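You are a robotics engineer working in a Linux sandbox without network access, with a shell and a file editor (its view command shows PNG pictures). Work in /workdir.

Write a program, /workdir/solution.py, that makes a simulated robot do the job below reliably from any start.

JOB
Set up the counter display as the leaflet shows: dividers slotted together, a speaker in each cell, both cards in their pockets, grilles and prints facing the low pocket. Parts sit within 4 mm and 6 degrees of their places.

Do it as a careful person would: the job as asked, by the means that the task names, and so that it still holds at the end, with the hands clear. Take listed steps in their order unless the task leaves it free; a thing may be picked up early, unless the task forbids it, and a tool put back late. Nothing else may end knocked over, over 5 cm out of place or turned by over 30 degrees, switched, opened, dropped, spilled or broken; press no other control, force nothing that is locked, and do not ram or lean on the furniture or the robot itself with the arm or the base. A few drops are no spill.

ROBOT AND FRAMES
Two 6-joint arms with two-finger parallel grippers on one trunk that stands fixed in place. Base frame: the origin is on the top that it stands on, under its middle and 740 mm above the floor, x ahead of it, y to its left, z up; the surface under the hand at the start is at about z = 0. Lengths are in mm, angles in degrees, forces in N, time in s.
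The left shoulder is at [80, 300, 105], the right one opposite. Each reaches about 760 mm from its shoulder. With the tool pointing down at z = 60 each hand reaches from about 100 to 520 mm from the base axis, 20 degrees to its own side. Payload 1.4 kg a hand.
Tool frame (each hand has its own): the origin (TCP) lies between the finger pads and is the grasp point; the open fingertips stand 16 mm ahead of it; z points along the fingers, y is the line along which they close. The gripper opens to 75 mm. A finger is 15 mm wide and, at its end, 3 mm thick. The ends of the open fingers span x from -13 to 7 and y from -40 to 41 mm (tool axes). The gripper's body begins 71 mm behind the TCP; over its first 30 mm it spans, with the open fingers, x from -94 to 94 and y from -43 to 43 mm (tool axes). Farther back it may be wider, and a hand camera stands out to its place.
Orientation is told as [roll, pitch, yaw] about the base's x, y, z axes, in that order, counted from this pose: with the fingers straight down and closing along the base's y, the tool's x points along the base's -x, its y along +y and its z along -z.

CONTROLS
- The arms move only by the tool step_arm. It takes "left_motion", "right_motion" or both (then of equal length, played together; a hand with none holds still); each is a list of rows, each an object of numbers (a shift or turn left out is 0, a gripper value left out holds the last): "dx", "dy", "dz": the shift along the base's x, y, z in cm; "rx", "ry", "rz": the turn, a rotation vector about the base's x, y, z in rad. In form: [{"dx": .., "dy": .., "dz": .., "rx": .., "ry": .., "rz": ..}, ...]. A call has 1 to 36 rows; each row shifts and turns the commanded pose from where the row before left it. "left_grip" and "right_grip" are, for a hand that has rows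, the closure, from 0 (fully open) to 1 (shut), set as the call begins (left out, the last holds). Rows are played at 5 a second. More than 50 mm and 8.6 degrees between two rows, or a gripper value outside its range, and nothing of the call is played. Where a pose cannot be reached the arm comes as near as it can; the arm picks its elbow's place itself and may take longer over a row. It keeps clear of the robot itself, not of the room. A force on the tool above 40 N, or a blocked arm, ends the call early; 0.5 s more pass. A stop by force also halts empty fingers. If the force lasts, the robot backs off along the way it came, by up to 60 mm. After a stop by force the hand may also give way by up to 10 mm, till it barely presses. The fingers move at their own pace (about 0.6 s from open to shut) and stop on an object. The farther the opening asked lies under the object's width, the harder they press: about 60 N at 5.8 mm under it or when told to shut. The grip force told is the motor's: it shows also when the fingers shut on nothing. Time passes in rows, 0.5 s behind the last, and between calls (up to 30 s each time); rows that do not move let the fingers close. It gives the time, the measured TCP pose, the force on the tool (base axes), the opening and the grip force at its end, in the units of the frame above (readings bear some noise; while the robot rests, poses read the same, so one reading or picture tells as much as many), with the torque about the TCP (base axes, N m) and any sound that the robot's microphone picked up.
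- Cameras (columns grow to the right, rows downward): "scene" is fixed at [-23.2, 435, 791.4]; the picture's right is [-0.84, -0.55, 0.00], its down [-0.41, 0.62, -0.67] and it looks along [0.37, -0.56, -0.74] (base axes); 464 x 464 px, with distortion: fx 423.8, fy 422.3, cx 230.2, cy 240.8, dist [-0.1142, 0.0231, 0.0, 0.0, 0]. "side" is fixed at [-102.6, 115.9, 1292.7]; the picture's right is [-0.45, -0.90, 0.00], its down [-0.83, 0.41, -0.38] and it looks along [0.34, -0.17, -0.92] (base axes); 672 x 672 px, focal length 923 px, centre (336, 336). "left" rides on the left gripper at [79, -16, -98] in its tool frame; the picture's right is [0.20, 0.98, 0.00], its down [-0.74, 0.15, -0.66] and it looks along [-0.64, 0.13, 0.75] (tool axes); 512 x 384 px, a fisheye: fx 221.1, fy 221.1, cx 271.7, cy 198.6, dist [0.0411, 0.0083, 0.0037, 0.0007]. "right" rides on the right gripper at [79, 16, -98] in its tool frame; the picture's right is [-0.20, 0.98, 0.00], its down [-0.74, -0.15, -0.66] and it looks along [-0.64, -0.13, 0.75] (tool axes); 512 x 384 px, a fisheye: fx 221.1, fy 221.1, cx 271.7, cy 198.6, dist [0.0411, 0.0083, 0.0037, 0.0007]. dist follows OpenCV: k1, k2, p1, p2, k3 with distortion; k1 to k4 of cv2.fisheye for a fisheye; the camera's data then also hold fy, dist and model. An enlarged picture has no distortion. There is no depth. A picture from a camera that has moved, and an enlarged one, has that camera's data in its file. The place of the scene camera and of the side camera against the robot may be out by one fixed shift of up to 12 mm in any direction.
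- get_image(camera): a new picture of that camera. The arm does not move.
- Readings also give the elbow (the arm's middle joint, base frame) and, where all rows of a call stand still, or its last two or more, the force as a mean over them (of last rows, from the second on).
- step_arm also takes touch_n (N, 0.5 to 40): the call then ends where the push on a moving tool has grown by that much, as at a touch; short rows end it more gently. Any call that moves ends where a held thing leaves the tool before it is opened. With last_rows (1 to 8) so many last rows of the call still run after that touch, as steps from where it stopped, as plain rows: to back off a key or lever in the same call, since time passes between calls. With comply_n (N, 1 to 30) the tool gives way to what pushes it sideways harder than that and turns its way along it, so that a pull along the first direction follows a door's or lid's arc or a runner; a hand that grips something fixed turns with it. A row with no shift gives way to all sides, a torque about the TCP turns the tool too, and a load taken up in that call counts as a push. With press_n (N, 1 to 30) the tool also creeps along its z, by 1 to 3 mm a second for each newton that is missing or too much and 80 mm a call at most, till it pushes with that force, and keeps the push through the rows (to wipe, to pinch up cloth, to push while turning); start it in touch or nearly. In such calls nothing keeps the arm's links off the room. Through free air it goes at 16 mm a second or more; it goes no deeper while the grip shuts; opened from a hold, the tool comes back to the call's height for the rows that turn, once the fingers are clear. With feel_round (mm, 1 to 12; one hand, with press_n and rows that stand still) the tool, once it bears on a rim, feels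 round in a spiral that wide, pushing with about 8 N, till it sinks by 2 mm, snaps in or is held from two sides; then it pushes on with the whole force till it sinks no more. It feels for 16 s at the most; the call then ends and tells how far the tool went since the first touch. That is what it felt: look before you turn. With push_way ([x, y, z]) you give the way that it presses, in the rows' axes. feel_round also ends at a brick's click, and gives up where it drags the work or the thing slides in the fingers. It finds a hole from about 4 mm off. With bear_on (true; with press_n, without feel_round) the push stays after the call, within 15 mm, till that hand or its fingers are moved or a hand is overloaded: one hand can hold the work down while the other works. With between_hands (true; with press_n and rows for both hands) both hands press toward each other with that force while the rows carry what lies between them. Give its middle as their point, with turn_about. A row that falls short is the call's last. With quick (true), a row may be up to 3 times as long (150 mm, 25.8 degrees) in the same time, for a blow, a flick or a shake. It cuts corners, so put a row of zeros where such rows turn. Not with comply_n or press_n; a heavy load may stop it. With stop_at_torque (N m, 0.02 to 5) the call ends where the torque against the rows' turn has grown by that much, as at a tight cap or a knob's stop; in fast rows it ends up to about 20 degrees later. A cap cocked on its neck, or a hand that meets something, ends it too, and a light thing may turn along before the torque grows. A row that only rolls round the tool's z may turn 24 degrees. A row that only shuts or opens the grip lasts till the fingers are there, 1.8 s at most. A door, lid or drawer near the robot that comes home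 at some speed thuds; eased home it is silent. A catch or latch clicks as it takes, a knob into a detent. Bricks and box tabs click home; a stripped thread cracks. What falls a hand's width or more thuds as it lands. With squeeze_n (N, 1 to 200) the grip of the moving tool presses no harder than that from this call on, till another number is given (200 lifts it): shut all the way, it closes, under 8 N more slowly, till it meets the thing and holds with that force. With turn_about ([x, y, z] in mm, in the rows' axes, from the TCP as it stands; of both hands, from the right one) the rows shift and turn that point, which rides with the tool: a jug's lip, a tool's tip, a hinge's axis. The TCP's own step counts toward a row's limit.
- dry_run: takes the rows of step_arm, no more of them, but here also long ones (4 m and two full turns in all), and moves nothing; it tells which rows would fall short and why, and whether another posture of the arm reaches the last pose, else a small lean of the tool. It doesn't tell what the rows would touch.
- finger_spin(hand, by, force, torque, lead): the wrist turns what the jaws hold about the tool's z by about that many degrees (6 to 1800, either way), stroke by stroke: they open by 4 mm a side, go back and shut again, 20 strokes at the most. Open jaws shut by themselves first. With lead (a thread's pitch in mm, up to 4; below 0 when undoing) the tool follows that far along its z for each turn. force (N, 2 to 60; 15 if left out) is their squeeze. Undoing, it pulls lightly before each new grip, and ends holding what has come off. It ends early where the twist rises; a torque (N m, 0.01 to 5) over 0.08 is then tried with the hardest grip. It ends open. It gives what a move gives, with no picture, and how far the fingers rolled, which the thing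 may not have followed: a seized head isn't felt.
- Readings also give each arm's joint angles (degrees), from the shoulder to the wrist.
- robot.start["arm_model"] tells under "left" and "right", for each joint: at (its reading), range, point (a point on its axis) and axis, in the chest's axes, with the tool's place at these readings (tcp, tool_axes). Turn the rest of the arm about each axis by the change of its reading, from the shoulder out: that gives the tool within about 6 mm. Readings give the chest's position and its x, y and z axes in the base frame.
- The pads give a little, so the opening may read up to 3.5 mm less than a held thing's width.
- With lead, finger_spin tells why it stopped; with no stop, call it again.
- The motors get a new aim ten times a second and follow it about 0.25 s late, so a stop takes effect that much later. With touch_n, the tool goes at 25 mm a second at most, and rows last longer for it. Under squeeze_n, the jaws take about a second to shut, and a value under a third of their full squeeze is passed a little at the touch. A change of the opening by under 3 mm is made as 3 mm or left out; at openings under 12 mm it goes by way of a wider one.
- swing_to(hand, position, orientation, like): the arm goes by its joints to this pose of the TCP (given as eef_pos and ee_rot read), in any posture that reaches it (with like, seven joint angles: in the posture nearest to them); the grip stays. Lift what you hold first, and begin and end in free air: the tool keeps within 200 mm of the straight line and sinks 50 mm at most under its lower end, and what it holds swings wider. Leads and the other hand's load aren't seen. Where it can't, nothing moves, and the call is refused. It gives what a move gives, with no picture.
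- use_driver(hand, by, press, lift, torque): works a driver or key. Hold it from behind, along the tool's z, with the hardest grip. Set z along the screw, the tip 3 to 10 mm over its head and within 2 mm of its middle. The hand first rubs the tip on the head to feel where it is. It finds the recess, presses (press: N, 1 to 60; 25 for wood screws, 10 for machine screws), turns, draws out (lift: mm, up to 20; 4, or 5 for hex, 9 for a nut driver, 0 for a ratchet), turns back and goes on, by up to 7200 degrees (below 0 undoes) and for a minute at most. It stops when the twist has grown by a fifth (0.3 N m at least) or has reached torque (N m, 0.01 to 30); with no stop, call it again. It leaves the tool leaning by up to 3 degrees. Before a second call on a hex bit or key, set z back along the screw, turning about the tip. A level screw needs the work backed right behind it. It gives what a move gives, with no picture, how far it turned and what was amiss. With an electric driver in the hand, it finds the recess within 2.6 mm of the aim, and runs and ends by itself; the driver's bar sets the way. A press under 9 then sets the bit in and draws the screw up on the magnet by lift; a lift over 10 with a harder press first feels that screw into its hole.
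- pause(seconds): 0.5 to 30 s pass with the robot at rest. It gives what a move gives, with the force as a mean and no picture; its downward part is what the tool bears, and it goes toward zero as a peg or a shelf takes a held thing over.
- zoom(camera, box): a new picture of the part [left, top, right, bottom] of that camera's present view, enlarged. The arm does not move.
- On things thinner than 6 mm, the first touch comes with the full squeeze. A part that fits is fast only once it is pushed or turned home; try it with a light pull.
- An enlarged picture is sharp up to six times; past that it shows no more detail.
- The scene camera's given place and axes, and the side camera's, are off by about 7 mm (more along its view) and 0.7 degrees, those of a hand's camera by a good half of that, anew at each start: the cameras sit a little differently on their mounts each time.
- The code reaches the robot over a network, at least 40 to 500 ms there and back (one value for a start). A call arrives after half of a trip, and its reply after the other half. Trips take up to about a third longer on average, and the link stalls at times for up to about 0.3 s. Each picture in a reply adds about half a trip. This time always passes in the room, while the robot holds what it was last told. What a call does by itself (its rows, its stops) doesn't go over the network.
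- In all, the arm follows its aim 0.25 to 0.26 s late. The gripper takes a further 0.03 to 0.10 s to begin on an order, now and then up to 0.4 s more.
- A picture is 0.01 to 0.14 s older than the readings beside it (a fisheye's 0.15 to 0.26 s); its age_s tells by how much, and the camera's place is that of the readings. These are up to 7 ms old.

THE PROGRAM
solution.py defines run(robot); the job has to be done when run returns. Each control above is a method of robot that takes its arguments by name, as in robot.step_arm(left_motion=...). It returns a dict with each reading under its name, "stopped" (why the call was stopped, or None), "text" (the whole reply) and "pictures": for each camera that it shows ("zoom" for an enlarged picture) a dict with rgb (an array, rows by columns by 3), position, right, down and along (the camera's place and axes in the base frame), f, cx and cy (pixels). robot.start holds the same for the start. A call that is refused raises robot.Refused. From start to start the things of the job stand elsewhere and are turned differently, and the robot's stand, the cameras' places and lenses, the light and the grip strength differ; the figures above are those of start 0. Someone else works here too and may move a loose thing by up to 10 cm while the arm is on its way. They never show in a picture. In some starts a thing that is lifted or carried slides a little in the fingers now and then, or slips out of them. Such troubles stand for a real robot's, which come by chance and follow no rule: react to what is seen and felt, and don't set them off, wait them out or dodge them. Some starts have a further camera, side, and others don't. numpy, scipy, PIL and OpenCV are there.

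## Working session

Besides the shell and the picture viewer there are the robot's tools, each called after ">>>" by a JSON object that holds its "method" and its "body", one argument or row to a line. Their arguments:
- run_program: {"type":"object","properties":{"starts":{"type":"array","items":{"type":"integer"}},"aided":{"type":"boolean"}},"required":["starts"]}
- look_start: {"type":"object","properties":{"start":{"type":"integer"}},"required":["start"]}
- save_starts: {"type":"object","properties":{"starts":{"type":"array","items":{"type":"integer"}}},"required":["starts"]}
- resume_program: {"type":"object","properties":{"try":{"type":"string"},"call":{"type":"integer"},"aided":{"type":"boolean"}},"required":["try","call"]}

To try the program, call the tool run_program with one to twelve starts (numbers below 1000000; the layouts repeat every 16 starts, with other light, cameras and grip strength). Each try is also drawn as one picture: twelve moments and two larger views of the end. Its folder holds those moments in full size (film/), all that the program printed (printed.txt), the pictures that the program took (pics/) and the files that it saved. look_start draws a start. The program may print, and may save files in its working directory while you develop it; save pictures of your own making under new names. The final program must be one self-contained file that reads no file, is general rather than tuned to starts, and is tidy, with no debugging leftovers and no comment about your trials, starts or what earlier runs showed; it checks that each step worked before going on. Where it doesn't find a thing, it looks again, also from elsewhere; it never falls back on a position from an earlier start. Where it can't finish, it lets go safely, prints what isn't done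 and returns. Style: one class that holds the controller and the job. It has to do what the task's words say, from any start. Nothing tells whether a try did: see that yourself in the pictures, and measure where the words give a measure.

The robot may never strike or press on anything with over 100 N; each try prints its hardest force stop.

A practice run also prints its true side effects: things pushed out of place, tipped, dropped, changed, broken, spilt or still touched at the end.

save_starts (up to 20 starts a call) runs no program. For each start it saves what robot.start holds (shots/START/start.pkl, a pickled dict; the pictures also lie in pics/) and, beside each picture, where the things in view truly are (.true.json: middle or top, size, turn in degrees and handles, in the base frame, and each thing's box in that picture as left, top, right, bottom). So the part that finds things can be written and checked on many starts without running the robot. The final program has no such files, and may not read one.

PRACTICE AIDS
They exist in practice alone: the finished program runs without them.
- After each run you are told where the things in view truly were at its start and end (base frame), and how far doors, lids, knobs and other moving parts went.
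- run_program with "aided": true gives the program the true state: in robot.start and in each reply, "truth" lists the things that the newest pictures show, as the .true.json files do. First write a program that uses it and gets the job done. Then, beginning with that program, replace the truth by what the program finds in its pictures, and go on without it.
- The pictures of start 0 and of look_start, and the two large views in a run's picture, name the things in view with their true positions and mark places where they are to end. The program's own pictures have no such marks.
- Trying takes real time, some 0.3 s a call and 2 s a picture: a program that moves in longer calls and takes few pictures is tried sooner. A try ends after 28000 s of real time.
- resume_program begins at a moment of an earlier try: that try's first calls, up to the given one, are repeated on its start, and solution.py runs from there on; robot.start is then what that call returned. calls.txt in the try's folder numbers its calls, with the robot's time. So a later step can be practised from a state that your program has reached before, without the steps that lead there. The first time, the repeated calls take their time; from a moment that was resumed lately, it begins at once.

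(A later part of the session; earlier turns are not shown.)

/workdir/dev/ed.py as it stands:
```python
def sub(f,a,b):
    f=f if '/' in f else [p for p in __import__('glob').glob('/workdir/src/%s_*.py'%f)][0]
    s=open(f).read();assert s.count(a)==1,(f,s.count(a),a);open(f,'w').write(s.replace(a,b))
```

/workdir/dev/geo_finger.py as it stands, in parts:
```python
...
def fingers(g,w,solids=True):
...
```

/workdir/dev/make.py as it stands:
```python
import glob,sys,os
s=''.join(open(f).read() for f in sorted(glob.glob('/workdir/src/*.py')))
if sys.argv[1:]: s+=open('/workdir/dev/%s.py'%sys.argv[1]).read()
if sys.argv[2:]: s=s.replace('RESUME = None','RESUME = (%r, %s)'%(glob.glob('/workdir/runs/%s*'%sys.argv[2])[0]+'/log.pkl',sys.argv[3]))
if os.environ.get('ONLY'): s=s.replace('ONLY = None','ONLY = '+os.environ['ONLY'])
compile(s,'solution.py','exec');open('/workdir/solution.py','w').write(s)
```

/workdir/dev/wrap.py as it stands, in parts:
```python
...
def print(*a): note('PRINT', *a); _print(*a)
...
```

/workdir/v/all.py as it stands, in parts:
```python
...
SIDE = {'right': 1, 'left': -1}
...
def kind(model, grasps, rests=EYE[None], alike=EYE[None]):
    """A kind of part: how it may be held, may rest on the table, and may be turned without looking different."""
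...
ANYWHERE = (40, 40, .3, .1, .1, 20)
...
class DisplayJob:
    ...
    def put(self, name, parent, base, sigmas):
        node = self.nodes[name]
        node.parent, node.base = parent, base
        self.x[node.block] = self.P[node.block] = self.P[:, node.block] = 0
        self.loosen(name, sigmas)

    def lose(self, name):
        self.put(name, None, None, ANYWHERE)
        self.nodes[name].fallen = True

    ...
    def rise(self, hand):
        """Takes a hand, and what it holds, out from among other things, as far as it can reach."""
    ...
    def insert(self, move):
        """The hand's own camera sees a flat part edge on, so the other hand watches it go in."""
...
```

```bash
cd /workdir && cat dev/wrap.py; grep -n "" runs/020_start5/log.txt | tail -42 | head -24 | cut -c1-250
```

```text
# ---- development wrapper
import pickle, copy, time, traceback
RESUME = None
ONLY = None
np.set_printoptions(precision=2, suppress=True, linewidth=170)
class Spy:
    def __init__(s, robot): s.r, s.start, s.n, s.calls, s.last, s.truth = robot, robot.start, 0, [], robot.start, {}
    def __getattr__(s, k):
        f = getattr(s.r, k)
        if isinstance(f, type): return f
        def call(**a):
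            s.n += 1; r = f(**a)
            if 'clock' in r: s.last = r
            s.calls.append((s.n, k, a, {x: y for x, y in r.items() if x != 'pictures'}, {c: {x: y for x, y in p.items() if x != 'rgb'} for c, p in r.get('pictures', {}).items()}))
            return r
        return call
def snapshot(j):
    return copy.deepcopy(dict(x=j.x, P=np.float64(j.P), arms=j.arms, steps=j.steps, nodes={k: {a: b for a, b in vars(n).items() if a != 'kind'} for k, n in j.nodes.items()}))
def restore(j, s):
    s = copy.deepcopy(s); j.x, j.P, j.arms, j.steps = s['x'], np.float64(s['P']), s['arms'], s['steps']
    for a in j.arms.values(): vars(a).setdefault('watching', False)
    for k, n in s['nodes'].items():
        if not n['snags']: del n['snags']
        vars(j.nodes[k]).update(n)
def short(n): return ''.join(w[:3] for w in n.replace(' speaker', '').replace(' divider', '').replace(' card', '').split())
LOG = []
def note(*a): LOG.append(' '.join(str(x) for x in a))
_fit = fit
FITS = []
def fit(*a, **k):
    f = _fit(*a, **k); FITS.append(f); return f
class Dev(DisplayJob):
    looks, stages, line = [], {}, []
    def advance(s, *a):
        s.stages[s.robot.n] = snapshot(s); note('#%d STAGE' % s.robot.n); return super().advance(*a)
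    def recover(s, *a):
        s.stages[s.robot.n] = snapshot(s); note('#%d RECOVER' % s.robot.n); return super().recover(*a)
    def look(s, camera, names, *a, **k):
        snap = snapshot(s); s.line = []; t = time.process_time()
        try: return super().look(camera, names, *a, **k)
        finally:
            s.looks.append((s.robot.n, camera, list(names), snap)); note('#%d look' % s.robot.n, camera, ' '.join(s.line), '%.1fs' % (time.process_time() - t))
    def track(s, view, name, *a, **k):
        FITS.clear(); s.sur = 0; r = super().track(view, name, *a, **k)
        if r is not None: s.line.append('%s%s:%s/%d%s' % ('' if r else '!', short(name), ','.join('%.0f.%.0f' % (100 * f.share, 9.99 * f.paint - .5) for f in FITS if f), FITS[0].count, '(%.0f)' % s.sur if s.sur > 12 else ''))
        return r
    def surprise(s, *a):
        r = super().surprise(*a); s.sur = max(getattr(s, 'sur', 0), r); return r
    def hunt(s, view, name, *a, **k):
        FITS.clear(); r = super().hunt(view, name, *a, **k)
        if r or any(f and f.share > .55 for f in FITS): s.line.append('%s%s:%s' % ('+' if r else '?', short(name), ','.join('%.0f.%.0f' % (100 * f.share, 9.99 * f.paint - .5) for f in FITS if f)))
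        return r
    def follow(s, hand, path, *a, **k):
        m = super().follow(hand, path, *a, **k)
        note('#%d' % s.robot.n, hand[0], 'to', s.pose(hand)[:3, 3].round(0), 'miss', m[:3].round(1), '%.1f' % norm(m[3:]), 'F', np.round(s.robot.last[hand + '_wrist_force']), '' if k.get('free', True) else 'contact'); return m
    def report(s, a):
        note('   feet', *(('x %.1f' % a[:, 0].mean(), 'y %.1f %.1f' % (a[:2, 1].mean(), a[2:, 1].mean()), 'z %.1f..%.1f' % (a[:, 2].min(), a[:, 2].max())) if a.ndim > 1 else ('final', a)))
    def grip(s, hand, opening, *a, **k):
        super().grip(hand, opening, *a, **k); note('#%d' % s.robot.n, hand[0], 'grip', round(opening, 1), '->', s.arms[hand].opening, s.robot.last[hand + '_grasp_force'])
    def watch(s, hand, names):
        super().watch(hand, names); note('   watch', hand, s.arms[hand].watching)
    def plan(s, name, *a, **k):
        t = time.process_time(); m = super().plan(name, *a, **k)
        note('plan', name, m and ('%.1f' % m.cost, m.hand, int(m.grasp), 'stop' if m.stop else 'direct'), '%.1fs' % (time.process_time() - t)); return m
_print = print
def print(*a): note('PRINT', *a); _print(*a)
def run(robot):
    spy = Spy(robot); t = time.time()
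    if RESUME:
        old = pickle.load(open(RESUME[0], 'rb')); spy.start = old['start']; spy.n = RESUME[1]
    j = Dev(spy)
    try:
        if RESUME: restore(j, old['stages'][RESUME[1]])
        else: j.prepare()
        for k, step in enumerate(j.steps):
            if ONLY and k not in ONLY: step.clear()
        j.build()
        j.finish()
    except Exception: note(traceback.format_exc()); _print(traceback.format_exc()[-600:])
    finally:
        start = {k: v for k, v in spy.start.items() if k != 'pictures'}; start['pictures'] = {c: dict(p, rgb=np.zeros(p['rgb'].shape[:2] + (0,))) for c, p in spy.start['pictures'].items()}
        note('end: calls', spy.n, 'clock', spy.last['clock'], 'real %.0f' % (time.time() - t), 'zero', *(j.x[a.zero] for a in j.arms.values()))
        pickle.dump(dict(start=start, calls=spy.calls, looks=j.looks, stages=j.stages, end=snapshot(j)), open('log.pkl', 'wb')); open('log.txt', 'w').write('\n'.join(LOG) + '\n')
242:Traceback (most recent call last):
244:    m, n = a.shape[-2:]
245:    ^^^^
246:ValueError: not enough values to unpack (expected 2, got 0)
247:
248:During handling of the above exception, another exception occurred:
249:
250:Traceback (most recent call last):
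251:  File "solution.py", line 1668, in run
252:    j.build()
253:    ~~~~~~~^^
254:  File "solution.py", line 1555, in build
255:    self.recover()
256:    ~~~~~~~~~~~~^^
257:  File "solution.py", line 1628, in recover
258:    s.stages[s.robot.n] = snapshot(s); note('#%d RECOVER' % s.robot.n); return super().recover(*a)
259:                                                                               ~~~~~~~~~~~~~~~^^^^
260:  File "solution.py", line 1524, in recover
261:    self.lose(arm.load)
262:    ~~~~~~~~~^^^^^^^^^^
263:  File "solution.py", line 731, in lose
264:    self.put(name, None, None, ANYWHERE)
265:    ~~~~~~~~^^^^^^^^^^^^^^^^^^^^^^^^^^^^
```

```bash
cd /workdir && cat src/d_parts.py src/g_plan.py
```

```text
# ---------------------------------------------------------------- the parts and their places

TILTS = (0, 10, 20, 30, 40, 50, 60, 75, 90, 120, 150)
HALF_TURNS = turn('z', np.array([0, 180]))
ON_ANY_SIDE = np.array([EYE, turn('x', 90), turn('x', -90), turn('y', 90), turn('y', -90)])


def grasps_on(model, across, tips):
    """Tool poses in a part's frame. The fingers close along y of `across`; their tips are at (x, z, cost)."""
    width = np.abs(across[:3, 1]) @ (model.hi - model.lo)
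    grasps = []
    for (x, z, cost), tilt, flip in itertools.product(tips, sorted({180, *TILTS, *(-t for t in TILTS)}), (0, 180)):
        G = across @ shift(x, 0, z) @ turn('y', tilt) @ turn('z', flip) @ DOWN @ shift(z=-TIP)
        palm = np.vstack([palm_balls(hand) for hand in SIDE])
        if ((distance_to(model, apply(G, palm[:, :3])) > palm[:, 3] - 4).all()
                and distance_to(model, apply(G, (0, 0, TIP - 7))) < 0 < distance_to(model, apply(G, (0, 0, TIP - 48)))):
            grasps.append((G, width, cost))
    return grasps


def kind(model, grasps, rests=EYE[None], alike=EYE[None]):
    """A kind of part: how it may be held, may rest on the table, and may be turned without looking different."""
    lo, hi = model.lo, model.hi
    grid = [np.linspace(a, b, 2 + int((b - a) / 25)) for a, b in zip(lo, hi)]
    corners = np.array(list(itertools.product(*zip(lo, hi))))
    poses, widths, costs = map(np.array, zip(*grasps)) if grasps else ((),) * 3
    return Rec(model=model, grasps=poses, widths=widths, costs=costs, rests=shift(z=-apply(rests, corners)[..., 2].min(1)) @ rests, alike=alike,
               balls=np.array([(*p, 0) for p in itertools.product(*grid)]), feet=corners[::2])


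def strip_kind(model, xs, zs, lever, **more):
    return kind(model, grasps_on(model, EYE, [(x, z, (x / lever) ** 2) for x in sorted({*xs, *(-x for x in xs)}) for z in zs]), **more)


def speaker_kind(paint):
    model = speaker_shape(paint)
    tips = [(0, 31, 0), (0, 39.5, .3), (0, 44, .6)]
    return kind(model, grasps_on(model, EYE, tips) + grasps_on(model, turn('z', 90), [(x, z, c + .4) for x, z, c in tips]), ON_ANY_SIDE)


KINDS = {
    'tray': kind(tray_shape(), []),
    'rack': kind(rack_shape(), []),
    'long divider': strip_kind(divider_shape(110, (-35.75, 35.75), True, WHITE), (0, 15, 60, 95), (16,), 20, alike=HALF_TURNS),
    'short divider': strip_kind(divider_shape(57.5, (0,), False, BROWN), (14, 24, 44), (16,), 25, alike=HALF_TURNS),
    'header card': strip_kind(card_shape(100, [(65, 135, ORANGE), (0, 65, NAVY)]), (0, 40, 80), (25, 70, 110), 50),
    'price card': strip_kind(card_shape(45, [(0, 36, GOLD)]), (0, 32), (12, 27), 30),
    **{colour + ' speaker': speaker_kind(paint) for colour, paint in PAINTS.items()}}

IN_RACK = {'header card': shift(0, 48, 6), 'price card': shift(65, -16, 6), 'long divider': shift(0, 16, 6),
           'short divider 1': shift(-71, -48, 6), 'short divider 2': shift(71, -48, 6)}
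SPEAKERS = [f'{colour} speaker {k}' for colour in PAINTS for k in (1, 2)]


def place(kind_name, pose, depth, entry, aside, guide, gape, release=EYE):
    """A place in the tray. Its part is let go at `release` from its pose, and is then `depth` below the rim.

    The part comes in from `entry` above that, and on its way down keeps `aside` (along the tray's y) of taller things.
    It passes the rim pushed by `guide` against a wall that stands higher. To let go, the fingers open by `gape`.
    """
    return Rec(kind=kind_name, pose=pose, release=pose @ release, depth=depth, entry=entry, aside=aside, guide=guide, gape=gape, part=None)


def steps():
    """The places, by the leaflet's steps."""
    return [[place('long divider', shift(z=FLOOR), 26, 60, 0, 0, 15)],
            [place('short divider', shift(x, 0, FLOOR) @ turn('z', 90), 26, 60, -3, 2, 15) for x in (-35.75, 35.75)],
            *([place(colour + ' speaker', shift(x, y, FLOOR), 26, 82, -3, guide, 4) for colour, x in zip(PAINTS, (-71.8, 0, 71.8))]
              for y, guide in ((29.8, 1), (-29.8, 0))),
            [place('header card', shift(0, 63.2, FLOOR), 38, 56, 14, 0, 15)],
            [place('price card', shift(0, -63.2, FLOOR), 8, 50, -9, 2, 4.5, shift(z=10) @ turn('x', 6) @ shift(z=-4))]]


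def air_stops(model):
    """Poses between the arms at which a part may change hands."""
    x, y, z, yaw, pitch, roll = np.random.default_rng(0).uniform((200, -90, 150, 0, -40, -50), (370, 90, 260, 360, 40, 50), (1200, 6)).T
    poses = shift(x, y, z) @ turn('z', yaw) @ turn('x', roll) @ turn('y', pitch) @ shift(*-(model.lo + model.hi) / 2)
    return poses[apply(poses, model.points[::10])[..., 2].min(1) > 100]


def hands_apart(giver, given, taken):
    """The room between the two hands for each pair of grasps on one part."""
    a, b = (np.vstack([finger_balls(10)[::3], palm_balls(hand)]) for hand in (giver, OTHER[giver]))
    theirs, radii = apply(taken, b[:, :3]).reshape(-1, 3), np.tile(b[:, 3], len(taken))
    return np.array([((cdist(apply(G, a[:, :3]), theirs) - a[:, 3:]).min(0) - radii).reshape(len(taken), -1).min(1) for G in given])


def barrier(margin, enough):
    """A cost that is nothing for enough margin, and endless for none."""
    return np.where(margin > 0, np.maximum(enough / np.maximum(margin, 1e-3) - 1, 0), np.inf)


    # ------------------------------------------------------------ planning

    def margin(self, hand, q):
        """Degrees left to the nearest joint stop, both truly and as the robot reads its joints."""
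        return np.minimum(joint_room(q), joint_room(q - self.x[self.arms[hand].zero]))

    def reach_costs(self, hand, T):
        return barrier(self.margin(hand, ik(hand, T)) - 1.5, 7)

    def grasp_costs(self, hand, name, T, grasps, openings, lift, snug):
        """What it costs to hold a part at T with each grasp, with the ways in and out; `lift` is the part's way.

        Where it is `snug`, the fingers need next to no room.
        """
        held = T @ grasps
        poses = np.array([held, standoff(held), lift @ held])
        camera_height = (held @ self.pose(hand + ' camera', hand))[:, 2, 3]
        costs = self.reach_costs(hand, poses).max(0) + (1 + held[:, 2, 2]) * 2 + np.maximum(110 - camera_height, 0) / 12
        bodies = self.bodies([name], [])
        for opening in np.unique(openings):
            i = np.flatnonzero(np.isfinite(costs) & (openings == opening))
            if len(i):
                q = ik(hand, poses[:, i])
                q = np.concatenate([q[:1] + share * (q[1:] - q[:1]) for share in (.15, .5, 1)] + [q[:1]])
                fingers, rest = (d.reshape(len(q), -1).min(0) for d in room(hand, q.reshape(-1, 6), opening, bodies))
                costs[i] += (barrier(fingers + 2, 3) if snug else barrier(fingers, 4)) + barrier(rest + 4, 10)
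        return costs

    def pick_costs(self, hand, name):
        kind = self.nodes[name].kind
        costs = self.grasp_costs(hand, name, self.pose(name), kind.grasps, np.minimum(kind.widths + 17, 75), self.lift(name), False)
        return costs + self.nodes[name].snags[hand]

    def snag(self, name, hand, k, cost):
        """Makes a grasp that went wrong, and those like it, dearer."""
        node = self.nodes[name]
        node.snags[hand] += cost * (angle_between(node.kind.grasps, node.kind.grasps[k]) < 15)

    def lift(self, name):
        """The move that takes a part clear of what it stands in or among."""
        return shift(z=55 if self.nodes[name].parent == 'rack' else 75)

    def at_place(self, place, height=0, aside=0, along=0):
        return self.pose('tray') @ shift(along, aside) @ place.release @ shift(z=height)

    def place_costs(self, hand, name, place, grasps, widths):
        T = self.at_place(place)
        return self.grasp_costs(hand, name, T, grasps, widths, self.at_place(place, place.entry, place.aside) @ inv(T), True)

    def awkward(self, place):
        """Whether the arms can barely get at a place; then it has to be filled before its neighbours."""
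        kind = KINDS[place.kind]
        return min(self.place_costs(hand, None, place, kind.grasps, kind.widths).min() for hand in SIDE) > 2

    def table_stops(self, name):
        """Poses at which a part may be set down: on the table between the arms, with room all round."""
        spots = np.array([(x, y, 30) for x in range(170, 420, 60) for y in range(-200, 340, 60)], float)
        spots = spots[spots[:, 1] > self.pose('rack')[1, 3] + 100]
        free = np.all([distance_to(model, apply(inv(T), spots)) > self.model(name).hi[0] + 42 for model, T in self.bodies([name], [])], 0)
        return (shift(*spots[free, :2].T)[:, None] @ turn('z', np.arange(0, 360, 30))).reshape(-1, 4, 4)

    def plan(self, name, places, most_stops):
        """The next move on the cheapest way of a part into one of the places, or None.

        That is a grasp to pick it with or, once it is held, a place or a stop to take it to.
        """
        kind, holder = self.nodes[name].kind, self.nodes[name].parent
        numbers = [*range(len(kind.grasps)), *([self.arms[holder].grasp] if holder in SIDE else [])]
        grasps, widths, levers = kind.grasps[numbers], kind.widths[numbers], kind.costs[numbers]
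        if holder in SIDE:
            grasps[-1] = self.pose(holder, name)
            first = {hand: np.where((np.arange(len(grasps)) == len(grasps) - 1) & (hand == holder), 0, np.inf) for hand in SIDE}
        else:
            first = {hand: self.pick_costs(hand, name) for hand in SIDE}
        ends = [(place, A) for place in places if name.startswith(place.kind) for A in kind.alike]
        last = {hand: levers + self.nodes[name].snags[hand][numbers]
                + [self.place_costs(hand, name, place, A @ grasps, widths) for place, A in ends] for hand in SIDE}
        onward = {hand: last[hand].min(0) for hand in SIDE}
        for hand in SIDE:
            onward[hand][len(kind.grasps):] += 0 if hand == holder else np.inf
        best, stops = Rec(cost=np.inf), None
        for count in range(most_stops + 1):
            if count:
                stops = stops or self.stop_table(name, grasps, levers)
                before, onward = onward, {hand: self.through_stops(stops, hand, onward) for hand in SIDE}
            options = sorted((cost, hand, k) for hand in SIDE for k, cost in enumerate(first[hand] + onward[hand]) if cost < best.cost)
            for cost, hand, k in options[:8]:
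                stop = self.choose_stop(stops, name, hand, k, before) if count else None
                if stop or not count:
                    place, flip = ends[last[hand][:, k].argmin()]
                    best = Rec(cost=cost, name=name, hand=hand, grasp=k, place=place, flip=flip, stop=stop)
                    break
            if best.cost < 10 + 8 * count:
                break
        return best if np.isfinite(best.cost) else None

    def stop_table(self, name, grasps, levers):
        """The stops for a part, the cost of each grasp at each stop, and that of each change from one grasp to another."""
        on_table = name in SPEAKERS
        poses = self.table_stops(name) if on_table else air_stops(self.model(name))
        usable = grasps[:, 2, 2] < -.45 if on_table else np.ones(len(grasps), bool)
        held = poses[:, None] @ grasps[usable]
        costs = {hand: np.full((len(poses), len(grasps)), np.inf, np.float32) for hand in SIDE}
        for hand in SIDE:
            ways = [held, standoff(held)] + [shift(z=75) @ held] * on_table
            costs[hand][:, usable] = np.max([self.reach_costs(hand, way) for way in ways], 0) + (1 + held[..., 2, 2]) * (2 if on_table else .3)
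        changes = {}
        for giver, taker in itertools.product(SIDE, SIDE):
            if on_table or giver != taker:
                apart = 0 if on_table else 2 * barrier(hands_apart(giver, grasps, grasps) - 4, 25)
                changes[giver, taker] = np.float32(5 + apart + np.minimum(levers, 9) / 10 + np.zeros((len(grasps), 1)))
                changes[giver, taker][:, len(self.nodes[name].kind.grasps):] = np.inf
        return Rec(poses=poses, grasps=grasps, costs=costs, changes=changes)

    @staticmethod
    def through_stops(stops, hand, onward):
        """The cost from each grasp of a hand on, by way of one more stop."""
        best = np.full(len(onward[hand]), np.inf)
        for (giver, taker), change in stops.changes.items():
            if giver == hand:
                for mine, theirs in zip(stops.costs[giver], stops.costs[taker] + onward[taker]):
                    i, j = np.flatnonzero(np.isfinite(mine)), np.flatnonzero(np.isfinite(theirs))
                    if len(i) and len(j):
                        best[i] = np.minimum(best[i], mine[i] + (change[i][:, j] + theirs[j]).min(1))
        return best

    def choose_stop(self, stops, name, giver, given, onward):
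        """The cheapest stop, for a part in the giver's grasp number `given`, at which both arms have room."""
        grasps, options = stops.grasps, []
        for (hand, taker), change in stops.changes.items():
            if hand == giver:
                total = stops.costs[giver][:, [given]] + change[given] + stops.costs[taker] + onward[taker]
                options += [(total.flat[k], taker, *np.unravel_index(k, total.shape)) for k in np.argsort(total, None)[:200]]
        bodies = self.bodies([name], [])
        for cost, taker, s, k in sorted(options):
            if np.isinf(cost):
                break
            T = stops.poses[s]
            if name in SPEAKERS:
                fits = all(np.isfinite(self.grasp_costs(hand, name, T, grasps[[j]], np.array([75]), shift(z=75), False))
                           for hand, j in ((giver, given), (taker, k)))
            else:
                fits = self.room_to_pass({giver: T @ grasps[given], taker: T @ grasps[k]}, bodies + [(self.model(name), T)])
            if fits:
                return Rec(pose=T, taker=taker, grasp=k)
        return None

    def room_to_pass(self, tools, bodies):
        """Whether each hand can come and go beside the other, both truly and as the robot reads its joints."""
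        for hand, T in tools.items():
            other = OTHER[hand]
            way, still = ik(hand, np.array([T, T @ shift(z=-20), standoff(T)])), ik(other, tools[other])
            if np.min(room(hand, way, 20, bodies[:-1], floor=55)) < 20 or room(hand, way, 20, bodies[-1:])[1].min() < -7:
                return False
            for share in (0, 1):
                q = still - share * self.x[self.arms[other].zero]
                arm = [(fingers_shape(3), fk(other, q)), *arm_bodies(other, q)]
                if np.min(room(hand, way - share * self.x[self.arms[hand].zero], 20, arm)) < 3:
                    return False
        return True
```

```bash
cd /workdir && grep -n "" runs/020_start5/log.txt | sed -n 222,241p | cut -c1-200; python3 - <<'E'
import pickle,sys
sys.path.insert(0,'.')
import types
class U(pickle.Unpickler):
    def find_class(s,m,n):
        try: return super().find_class(m,n)
        except Exception: return types.SimpleNamespace
d=U(open('runs/020_start5/log.pkl','rb')).load()
for c in d['calls'][-4:]:
    print(c[0],c[1],{k:(v if not isinstance(v,list) else (len(v),[r.get('dz') for r in v])) for k,v in c[2].items()})
    print(c[3]['text'][:700].replace('\n',' | '))
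E
ls runs/020_start5/film | head -20
```

```text
222:#159 r to [221. -55.  59.] miss [-0.1  1.6  5.8] 0.3 F [0. 2. 6.] contact
223:#160 look right tra:97.9,98.9/161 red1:91.7,89.7/92 0.2s
224:   feet x -0.5 y 0.1 0.2 z 2.9..3.2
225:#161 r grip 58.0 -> 58.3 0.1
226:#162 r to [226. -66. 117.] miss [1.3 3.4 3.1] 1.3 F [-0.  0. -2.] 
227:#163 look right tra:81.8,82.8/346 lon:98.9/63 sho1:90.9,93.9/103 sho2:100.9/61 red1:97.8,97.8/94 yel2:82.6,82.6/106 0.3s
228:   feet final [ 0.63 -0.32 -0.94 -0.06 -0.61  0.38]
229:#163 STAGE
230:plan blue speaker 1 ('1.9', 'left', 100, 'direct') 0.1s
231:plan blue speaker 2 ('1.9', 'left', 100, 'direct') 0.2s
232:#164 r to [ 267. -374.  244.] miss [0.1 1.3 2.6] 0.9 F [ 1.  1. -1.] 
233:#165 l to [435.   8. 117.] miss [-1.9 -3.   3.7] 0.7 F [-4.  4. -1.] 
234:#166 look left red2:89.6,90.6/171 blu1:95.9,95.9/150 0.2s
235:#167 l to [447.   3.  80.] miss [-0.6  0.1  1.2] 0.3 F [-1. -0.  3.] 
236:#168 look left blu1:93.3,93.3/138 0.1s
237:#169 l to [456.  -2.  57.] miss [0.6 0.6 0.2] 0.2 F [-0.  0.  1.] 
238:#170 l grip 0 -> 53.4 57.1
239:PRINT Trouble: the left arm was stopped: stopped in row 6 (left hand): the held thing left the tool; the commanded pose is now the measured one.
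240:#171 RECOVER
241:#172 l grip 0 -> 0.0 43.4
169 step_arm {'left_motion': (3, [-1.1, -1.26, -0.0])}
clock: 248.5 | left_eef_pos: [448.1, -20.7, 61.9] | left_ee_rot: [1.1, -31.6, -40.1] | left_wrist_force: [-0.3, 0.4, 1.4] | left_torque: [0.02, 0.02, 0.0] | left_grip_width: 71.4 | left_grasp_force: 0.1 | left_joint angles: [39.9, 33.4, 0.0, 78.6, 36.5, 91.0, -0.1] | left_elbow: [187.0, 194.1, 325.1] | right_eef_pos: [249.5, -373.2, 238.4] | right_ee_rot: [1.7, -21.7, -25.2] | right_wrist_force: [-0.2, 0.4, -1.7] | right_torque: [-0.03, -0.01, -0.02] | right_grip_width: 58.3 | right_grasp_force: 0.0 | right_joint angles: [-22.2, -18.8, 0.0, 93.5, 83.6, 89.4, 2.8] | right_elbow: [-0.1, -275.0, 354.8] | left joints allow a turn about the tool's z of: [120.0, -120.0] | chest position: [-0.1, 0.0, 104.9] | chest axes: [[1.0, 0.0, 0.
170 step_arm {'left_motion': (3, [0.0, 0.0, 0.0]), 'left_grip': 1.0}
clock: 250.0 | left_eef_pos: [448.0, -20.4, 61.2] | left_ee_rot: [1.0, -31.6, -40.0] | left_wrist_force: [-2.0, 0.7, 1.5] | left_mean force: [-0.33, -0.24, 1.57] | left_torque: [0.06, 0.05, 0.03] | left_grip_width: 53.4 | left_grasp_force: 57.1 | left_joint angles: [39.9, 33.4, 0.0, 78.7, 36.3, 90.9, -0.1] | left_elbow: [187.0, 194.1, 325.1] | right_eef_pos: [249.5, -373.2, 238.5] | right_ee_rot: [1.7, -21.7, -25.2] | right_wrist_force: [1.3, 0.7, -1.0] | right_mean force: [0.73, 0.87, -1.16] | right_torque: [-0.03, -0.03, 0.03] | right_grip_width: 58.3 | right_grasp_force: 0.1 | right_joint angles: [-22.2, -18.8, 0.0, 93.5, 83.6, 89.4, 2.8] | right_elbow: [-0.1, -275.0, 354.8] | left joints allow a turn about the tool's z of: [
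171 step_arm {'left_motion': (9, [2.25, 0.94, 0.93, 0.94, 0.1, 0.94, 0.85, 0.93, -0.0])}
clock: 251.8 | left_eef_pos: [448.5, -19.6, 100.0] | left_ee_rot: [1.1, -31.3, -40.1] | left_wrist_force: [-2.3, 1.9, -1.3] | left_torque: [-0.07, -0.03, -0.03] | left_grip_width: 0.0 | left_grasp_force: 43.6 | left_joint angles: [39.8, 33.1, 0.0, 70.3, 45.4, 90.9, -0.2] | left_elbow: [185.9, 195.0, 326.1] | right_eef_pos: [249.7, -373.1, 238.5] | right_ee_rot: [1.7, -21.7, -25.1] | right_wrist_force: [0.5, 0.8, 0.1] | right_torque: [0.03, 0.04, 0.02] | right_grip_width: 58.3 | right_grasp_force: 0.1 | right_joint angles: [-22.2, -18.8, 0.0, 93.4, 83.6, 89.4, 2.7] | right_elbow: [-0.1, -275.0, 354.8] | left joints allow a turn about the tool's z of: [120.0, -120.0] | chest position: [-0.1, 0.0, 104.9] | chest axes: [[1.0, 0.0, 0
172 step_arm {'left_motion': (3, [0.0, 0.0, 0.0]), 'left_grip': 1.0}
clock: 253.1 | left_eef_pos: [448.4, -19.7, 100.1] | left_ee_rot: [1.1, -31.3, -40.1] | left_wrist_force: [-0.2, -0.1, 0.0] | left_mean force: [0.15, -0.38, -0.22] | left_torque: [0.0, -0.04, 0.01] | left_grip_width: 0.0 | left_grasp_force: 43.4 | left_joint angles: [39.8, 33.0, 0.0, 70.3, 45.4, 90.9, -0.2] | left_elbow: [185.9, 195.0, 326.1] | right_eef_pos: [249.7, -373.1, 238.5] | right_ee_rot: [1.7, -21.7, -25.1] | right_wrist_force: [-0.1, 0.2, 0.6] | right_mean force: [0.61, -0.07, 0.53] | right_torque: [0.04, 0.0, 0.05] | right_grip_width: 58.3 | right_grasp_force: 0.0 | right_joint angles: [-22.2, -18.8, 0.0, 93.4, 83.6, 89.4, 2.8] | right_elbow: [-0.1, -275.0, 354.8] | left joints allow a turn about the tool's z of: [12
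00_0s.png
01_22s.png
02_41s.png
03_52s.png
04_72s.png
05_93s.png
06_114s.png
07_137s.png
08_163s.png
09_183s.png
10_221s.png
11_253s.png
```

```bash
cd /workdir && cat src/b_shapes.py | sed -n 1,226p
```

```text
# ---------------------------------------------------------------- solid models

def solid(points, paint):
    """A convex solid with its planes, edges and triangles."""
    points = np.array(points, float)
    hull = ConvexHull(points)
    normals = hull.equations[:, :3]
    edges = [(*points[np.delete(hull.simplices[i], k)], normals[i], normals[j])
             for i, row in enumerate(hull.neighbors) for k, j in enumerate(row)
             if i < j and normals[i] @ normals[j] < .9995]
    planes = np.unique(hull.equations.round(5), axis=0)
    return Rec(points=points, paint=paint, normals=planes[:, :3], offsets=-planes[:, 3], edges=edges,
               triangles=points[hull.simplices], facing=normals, lo=points.min(0), hi=points.max(0))


def box(x, y, z, paint):
    return solid(list(itertools.product(x, y, z)), paint)


def rounded(x, y, z, radius, paint):
    a, b = np.radians(np.meshgrid([0, 30, 60, 90], [0, 30, 60, 90])).reshape(2, -1)
    octant = np.unique(np.round([np.cos(a) * np.cos(b), np.sin(a) * np.cos(b), np.sin(b)], 6).T, axis=0)
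    corners = zip(itertools.product(x, y, z), itertools.product((-1, 1), repeat=3))
    return solid(np.vstack([np.array(c) + (octant - 1) * radius * s for c, s in corners]), paint)


def buried(solids, points):
    return np.any([(points @ s.normals.T <= s.offsets).all(1) for s in solids], 0)


def spots_on(solids, paint, count=40):
    """Points strewn over the open faces of one paint, with their normals."""
    rng = np.random.default_rng(0)
    triangles, facing = (np.vstack([getattr(s, k) for s in solids if s.paint == paint]) for k in ('triangles', 'facing'))
    area = norm(np.cross(triangles[:, 1] - triangles[:, 0], triangles[:, 2] - triangles[:, 0]), axis=1)
    i = rng.choice(len(area), 20 * count, p=area / area.sum())
    points = np.einsum('nk,nki->ni', rng.dirichlet([1, 1, 1], len(i)), triangles[i])
    free = ~np.any([buried(solids, points + d * facing[i]) for d in (.05, 3, 6)], 0)
    return points[free][:count], facing[i][free][:count]


def shape(solids, step=2.5, blocks=None):
    """Solids that move as one, with points along their edges and boxes to keep clear of.

    The first solid's paint is the one to look out for.
    """
    rows = []
    for part in solids:
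        for a, b, n1, n2 in part.edges:
            length = norm(b - a)
            count = int(length / step + .6)
            rows += [(a + (b - a) * (k + .5) / count, (b - a) / length, n1, n2) for k in range(count)]
    points, along, n1, n2 = np.array(rows).transpose(1, 0, 2)
    one, two = (buried(solids, points + .04 * (n1 - n2) * s) for s in (1, -1))
    i = ~(one & two)
    blocks = np.array(blocks or [(s.lo, s.hi) for s in solids], float)
    paints = list(dict.fromkeys(s.paint for s in solids if s.paint is not UNKNOWN))
    return Rec(solids=solids, points=points[i], along=along[i], n1=n1[i], n2=n2[i], seam=(one != two)[i],
               spots={p: spots_on(solids, p, 80 if p == paints[0] else 30) for p in paints},
               blocks=blocks, lo=blocks[:, 0].min(0), hi=blocks[:, 1].max(0))


def cast(bodies, rays, up):
    """Distance and shaded paint of what unit rays from the origin hit; bodies are (shape, pose)."""
    near, colour = np.full(len(rays), np.inf), np.full((len(rays), 3), np.nan)
    for model, T in bodies:
        origin, local = inv(T)[:3, 3], rays @ T[:3, :3]
        for part in model.solids:
            middle, radius = (part.lo + part.hi) / 2 - origin, norm(part.hi - part.lo) / 2
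            i = np.flatnonzero(local @ middle > (np.sqrt(middle @ middle - radius ** 2) if norm(middle) > radius else -np.inf))
            if len(i):
                slope = part.normals @ local[i].T + 1e-12
                t = (part.offsets - part.normals @ origin)[:, None] / slope
                enters = np.where(slope < 0, t, -np.inf)
                enter = enters.max(0)
                hit = (enter < np.where(slope > 0, t, np.inf).min(0)) & (enter > 0) & (enter < near[i])
                light = .52 + .48 * np.maximum(part.normals[enters[:, hit].argmax(0)] @ (up @ T[:3, :3]), 0)
                near[i[hit]], colour[i[hit]] = enter[hit], light[:, None] * part.paint
    return near, colour


def distance_to(model, points):
    """Signed distance of points to the model's blocks."""
    gap = np.maximum(model.blocks[:, 0] - points[..., None, :], points[..., None, :] - model.blocks[:, 1])
    return (norm(np.maximum(gap, 0), axis=-1) + np.minimum(gap.max(-1), 0)).min(-1)


# ---------------------------------------------------------------- the things of the job

NAVY, WHITE, GREY, SLATE, BLACK = (36, 54, 80), (205, 203, 194), (80, 79, 75), (62, 64, 66), (52, 55, 57)
BROWN, ORANGE, GOLD, AMBER = (175, 135, 90), (215, 92, 14), (175, 145, 35), (215, 115, 45)
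PAINTS = {'red': (175, 45, 38), 'yellow': (205, 160, 20), 'blue': (40, 80, 160)}
UNKNOWN = (np.nan,) * 3
FLOOR = 4.


def tray_shape():
    """Its front, with the low pocket, is at -y. So are the grilles and the prints of the other things."""
    parts = [box((-113.5, 113.5), (-61.1, -58.1), (4, 30), NAVY), box((-113.5, 113.5), (58.1, 61.1), (4, 42), NAVY),
             box((-113.5, 113.5), (-61.1, 61.1), (0, 4), WHITE)]
    for s in (-1, 1):
        parts.append(box((s * 110.6, s * 113.5), (-58.1, 58.1), (4, 30), NAVY))
        parts += [box((s * 106.15, s * 110.6), (t * 2.1, t * 58.1), (4, 30), NAVY) for t in (-1, 1)]
    for t, half, top in ((1, 101.7, 42), (-1, 46.7, 18)):
        parts.append(box((-half - 3, half + 3), (t * 65.25, t * 68.25), (0, top), NAVY))
        parts.append(box((-half, half), (t * 61.1, t * 65.25), (0, 4), NAVY))
        parts += [box((s * half, s * (half + 3)), (t * 61.1, t * 65.25), (0, top), NAVY) for s in (-1, 1)]
    return shape(parts)


def divider_shape(half, slots, upwards, paint):
    """A strip with slots through half of its height; their mouths are chamfered."""
    outlines = [[(-half, 0), (half, 0), (-half, 15), (half, 15)]]
    for a, b in zip((-half,) + slots, slots + (half,)):
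        outlines.append([(x + s * (abs(x) < half) * d, z) for x, s in ((a, 1), (b, -1)) for d, z in ((1.9, 15), (1.9, 26), (3.8, 30))])
    return shape([solid([(x, y, z if upwards else 30 - z) for x, z in o for y in (-1.5, 1.5)], paint) for o in outlines],
                 2., [((-half, -1.5, 0), (half, 1.5, 30))])


def card_shape(half, bands):
    """A white card, printed on its front in bands of (bottom, top, paint)."""
    top = max(b[1] for b in bands)
    prints = [box((-half, half), (-1.5, -1.4), (lo, hi), paint) for lo, hi, paint in bands]
    return shape(prints + [box((-half, half), (-1.4, 1.5), (0, top), WHITE)], 2., [((-half, -1.5, 0), (half, 1.5, top))])


def speaker_shape(paint):
    knob = [(-9.25 + r * np.cos(a), r * np.sin(a), z) for a in np.radians(np.arange(0, 360, 22.5))
            for r, z in ((10.2, 56.9), (10.2, 65.5), (9.65, 66.45), (8.7, 67))]
    return shape([rounded((-33, 33), (-26, 27), (2.1, 56.9), 4.6, paint), solid(knob, SLATE),
                  box((7.9, 18.9), (-5, 5.9), (56.9, 58.6), AMBER),
                  *(box((-29, 29), y, (6.85, 52.9), coat) for y, coat in (((-27, -26.9), BLACK), ((-26.9, -26), UNKNOWN)))],
                 2., [((-33, -27, 0), (33, 27, 56.9)), ((-19.5, -10.2, 56.9), (19, 10.2, 67))])


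def rack_shape():
    parts = [box((-131.8, 131.8), (-60, 60), (0, 6), SLATE)]
    for y, top in ((-48, 17.7), (-16, 17.7), (16, 17.7), (48, 39.6)):
        parts += [box((x - 7.8, x + 7.8), (y + s * 1.95, y + s * 7.8), (6, top), SLATE) for x in (-95, -35, 35, 95) for s in (-1, 1)]
    return shape(parts, 3.)


def joined(bodies):
    return shape([solid(apply(T, s.points), s.paint) for model, T in bodies for s in model.solids], 3.)


# ---------------------------------------------------------------- the robot's own shape

TIP = 14.5
FINGER = np.array([(TIP, -6.5, 5.2, 0, 3), (-13.4, -30.5, 6.1, .9, 7.6), (-47.1, -59.7, 5.7, 2.9, 22.3), (-62, -94, 5.7, 4, 26)])
PALM = shape([box((-96, 8), (-66, 66), (-90, -54), UNKNOWN), box((-94, -10), (-34, 34), (-200, -90), UNKNOWN)], 50.,
             [((-96, -46, -90), (8, 46, -58)), ((-94, -34, -200), (-10, 34, -90)), ((-10, -32, -128), (102, 32, -88))])
LIMBS = {1: shape([box((-40, 40), (-45, 45), (-40, 300), UNKNOWN)], 50.),
         2: shape([box((-40, 280), (-42, 42), (-30, 100), UNKNOWN)], 50.),
         3: shape([box((-35, 102), (-42, 42), (-110, 35), UNKNOWN)], 50.)}
TRUNK = shape([box((-60, 60), (-60, 60), (0, 45), UNKNOWN), box((-45, 40), (-40, 40), (0, 700), UNKNOWN)]
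              + [box((15, 108), (y - w, y + w), (0, top), UNKNOWN) for y in (-300, 300) for w, top in ((100, 20), (52, 145))], 50.)


@functools.cache
def fingers_shape(opening):
    """FINGER lists sections across a finger: z, its back and front in x, its inner and outer face in y."""
    parts = []
    for s in (-1, 1):
        rings = [[(x, s * (opening / 2 + y), z) for x in (back, front) for y in (inner, outer)]
                 for z, back, front, inner, outer in FINGER]
        parts += [solid(a + b, GREY) for a, b in zip(rings, rings[1:])]
    return shape(parts, 2.)


@functools.cache
def finger_balls(opening):
    """Balls (x, y, z, radius) that fill the fingers, in the tool frame."""
    balls = []
    for z, count in ((13, 3), (9, 3), (5, 4), (0, 4), (-6, 4), (-13, 5), (-22, 5), (-33, 4), (-45, 4), (-56, 5)):
        back, front, inner, outer = (np.interp(-z, -FINGER[:, 0], FINGER[:, k]) for k in range(1, 5))
        r = (outer - inner) / 2
        balls += [(x, s * (opening / 2 + inner + r), z, r + max(0, -z) / 15)
                  for x in np.linspace(back + r, front - r, count) for s in (-1, 1)]
    return np.array(balls)


def palm_balls(hand):
    """Balls around the gripper's body and its camera, with room to spare."""
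    plate = [(x, y, -75, 19) for x in (-84, -57, -30, -4) for y in (-33, -11, 11, 33)]
    camera = [(85, 16 * SIDE[hand], -106, 24)] + [(x, x / 5 * SIDE[hand], -122 + x / 6, 13) for x in (5, 25, 45)]
    return np.array(plate + camera + [(-44, 0, z, 38) for z in (-105, -135, -165)] + [(-80, 0, -100, 24)], float)


LIMB_BALLS = {1: np.array([(0, 0, z, 45) for z in (150, 210, 264)], float),
              2: np.array([(x, 0, 60, 42) for x in (50, 100, 150, 200, 245)], float),
              3: np.array([(45, 0, -30, 42), (70, 0, -74, 44)], float)}


def arm_bodies(hand, q):
    """The shapes and poses of an arm, without its fingers."""
    frames = links(hand, q)
    return [(PALM, frames[-1])] + [(limb, frames[k]) for k, limb in LIMBS.items()]


def room(hand, q, opening, bodies, load=None, floor=0):
    """How far the fingers and the rest of an arm stay from the bodies, at each set of joint angles.

    `load` holds balls in the tool frame; they count with the rest.
    """
    frames, fingers = links(hand, q), finger_balls(round(opening))
    carried = np.vstack([fingers, palm_balls(hand)] + ([] if load is None else [load]))
    groups = [(frames[-1], carried)] + [(frames[k], balls) for k, balls in LIMB_BALLS.items()]
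    centres = np.concatenate([apply(F, balls[:, :3]) for F, balls in groups], 1)
    distance = centres[..., 2] - floor
    own = distance[:, :len(carried)]
    np.minimum(own, distance_to(LIMBS[1], apply(inv(frames[1]), centres[:, :len(carried)])), out=own)
    for model, T in bodies:
        local = apply(inv(T), centres.reshape(-1, 3)).reshape(centres.shape)
        near = ((local > model.lo - 75) & (local < model.hi + 75)).all(-1)
        distance[near] = np.minimum(distance[near], distance_to(model, local[near]))
    distance -= np.concatenate([balls[:, 3] for _, balls in groups])
    return distance[:, :len(fingers)].min(1), distance[:, len(fingers):].min(1)


def standoff(T):
    """Tool poses from which empty fingers come to T: backed off along the fingers, and above the speakers."""
    T = T @ shift(z=-45)
    return shift(z=np.maximum(100 - apply(T, (0, 0, TIP))[..., 2], 0)) @ T
```

```bash
cd /workdir && cat dev/ed.py && cat > /tmp/e1.py <<'E'
import sys; sys.path.insert(0,'dev')
from ed import sub
sub('e','''        self.put(name, None, None, ANYWHERE)
        self.nodes[name].fallen = True
''','''        node = self.nodes[name]
        node.parent, node.base, node.fallen = None, None, True
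''')
sub('e','''kind=kind, missed=False, fallen=False,
''','''kind=kind, missed=False, fallen=False, source=None,
''')
sub('h','''        arm, kind = self.arms[hand], self.nodes[name].kind
        G, width = kind.grasps[k], kind.widths[k]
''','''        arm, node = self.arms[hand], self.nodes[name]
        G, width = node.kind.grasps[k], node.kind.widths[k]
''')
sub('h','''        arm.load, arm.grasp = name, k
''','''        arm.load, arm.grasp = name, k
        node.source = node.source if node.parent in SIDE else (node.parent, node.base)
''')
sub('h','''                    self.lose(arm.load)
                    arm.load = None
            self.rise(hand)
''','''                    self.slipped(hand)
            self.rise(hand)
''')
sub('h','''    def recover(self):
''','''    def slipped(self, hand):
        """A part has left the fingers. Till it is seen again, the arms keep clear of where it came from."""
        arm = self.arms[hand]
        node = self.nodes[arm.load]
        self.put(arm.load, *node.source, RACKED if node.source[0] else ANYWHERE)
        node.missed, node.fallen, arm.load = True, True, None

    def recover(self):
''')
sub('e','''SETTLED = (1, 1, 2, 1, 1, 1.5)
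''','''SETTLED = (1, 1, 2, 1, 1, 1.5)
RACKED = (3, .3, .2, .3, .1, .2)
''')
sub('e',"(2, .3, .2, .3, .1, .2)","RACKED")
sub('h',"(3, .3, .2, .3, .1, .2)","RACKED")
sub('h','''        for reach, height, spin in ((250, 235, 0)''','''        for reach, height, spin in ((250, 235, 0)''')
E
python3 /tmp/e1.py && sed -i "s/vars(j.nodes\[k\]).update(n)/vars(j.nodes[k]).update(n)/" dev/wrap.py && python3 dev/make.py wrap 020_start5 163
```

```text
def sub(f,a,b):
    f=f if '/' in f else [p for p in __import__('glob').glob('/workdir/src/%s_*.py'%f)][0]
    s=open(f).read();assert s.count(a)==1,(f,s.count(a),a);open(f,'w').write(s.replace(a,b))
```

>>> {"method": "resume_program", "body": {
  "try": "020_start5",
  "call": 163
}}

```text
start 5: the program ran to its end; ended at 569 s after 192 calls; force stops 0; side effects: none; picture: runs/021_start5/film.png
truly, at the start (base frame, mm): blue display tray middle [192.0, -127.0, 21.0], turned -78.0 degrees; long divider middle [365.0, -356.0, 21.0], turned -180.0 degrees; short divider middle [436.0, -292.0, 21.0], turned -180.0 degrees; short divider middle [294.0, -292.0, 21.0], turned -180.0 degrees; small red speaker middle [459.0, -170.0, 34.0], turned 138.0 degrees; small red speaker middle [351.0, -42.0, 34.0], turned 63.0 degrees; small yellow speaker middle [257.0, 212.0, 34.0], turned -79.0 degrees; small yellow speaker middle [367.0, 89.0, 34.0], turned -68.0 degrees; small blue speaker middle [451.0, -20.0, 34.0], turned -38.0 degrees; small blue speaker middle [406.0, 193.0, 34.0], turned 39.0 degrees; header card middle [365.0, -388.0, 74.0], turned -180.0 degrees; price card middle [300.0, -324.0, 24.0], turned -180.0 degrees; circuit board middle [375.0, -495.0, 22.0], turned -93.0 degrees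; leaflet middle [629.0, -130.0, 133.0], turned -90.0 degrees; battery pack middle [245.0, -500.0, 8.0], turned -86.0 degrees; torn driver middle [180.0, 580.0, 13.0], turned -90.0 degrees
truly, at the end (base frame, mm): blue display tray middle [202.0, -130.0, 21.0], turned -79.0 degrees; long divider middle [202.0, -129.0, 19.0], turned -79.0 degrees; short divider middle [209.0, -165.0, 19.0], turned -169.0 degrees; short divider middle [195.0, -95.0, 19.0], turned -169.0 degrees; small red speaker middle [219.0, -54.0, 38.0], turned -79.0 degrees; small red speaker middle [158.0, -65.0, 38.0], turned -79.0 degrees; small yellow speaker middle [174.0, -135.0, 38.0], turned -79.0 degrees; small yellow speaker middle [232.0, -124.0, 38.0], turned -79.0 degrees; small blue speaker middle [185.0, -206.0, 38.0], turned -79.0 degrees; small blue speaker middle [245.0, -194.0, 38.0], turned -79.0 degrees; header card middle [264.0, -118.0, 72.0], turned -79.0 degrees; price card middle [140.0, -142.0, 22.0], turned -79.0 degrees; red wireless module middle [305.0, -468.0, 5.0], turned -90.0 degrees; battery pack middle [245.0, -500.0, 8.0], turned -86.0 degrees; white battery clip middle [305.0, -535.0, 7.0], turned -90.0 degrees; circuit board middle [375.0, -495.0, 22.0], turned -93.0 degrees
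Trouble: the left arm was stopped: stopped in row 5 (left hand): the held thing left the tool; the commanded pose is now the measured one.
The display is set up.
```

```bash
cd /workdir && python3 dev/make.py wrap
```

```text
(no output)
```

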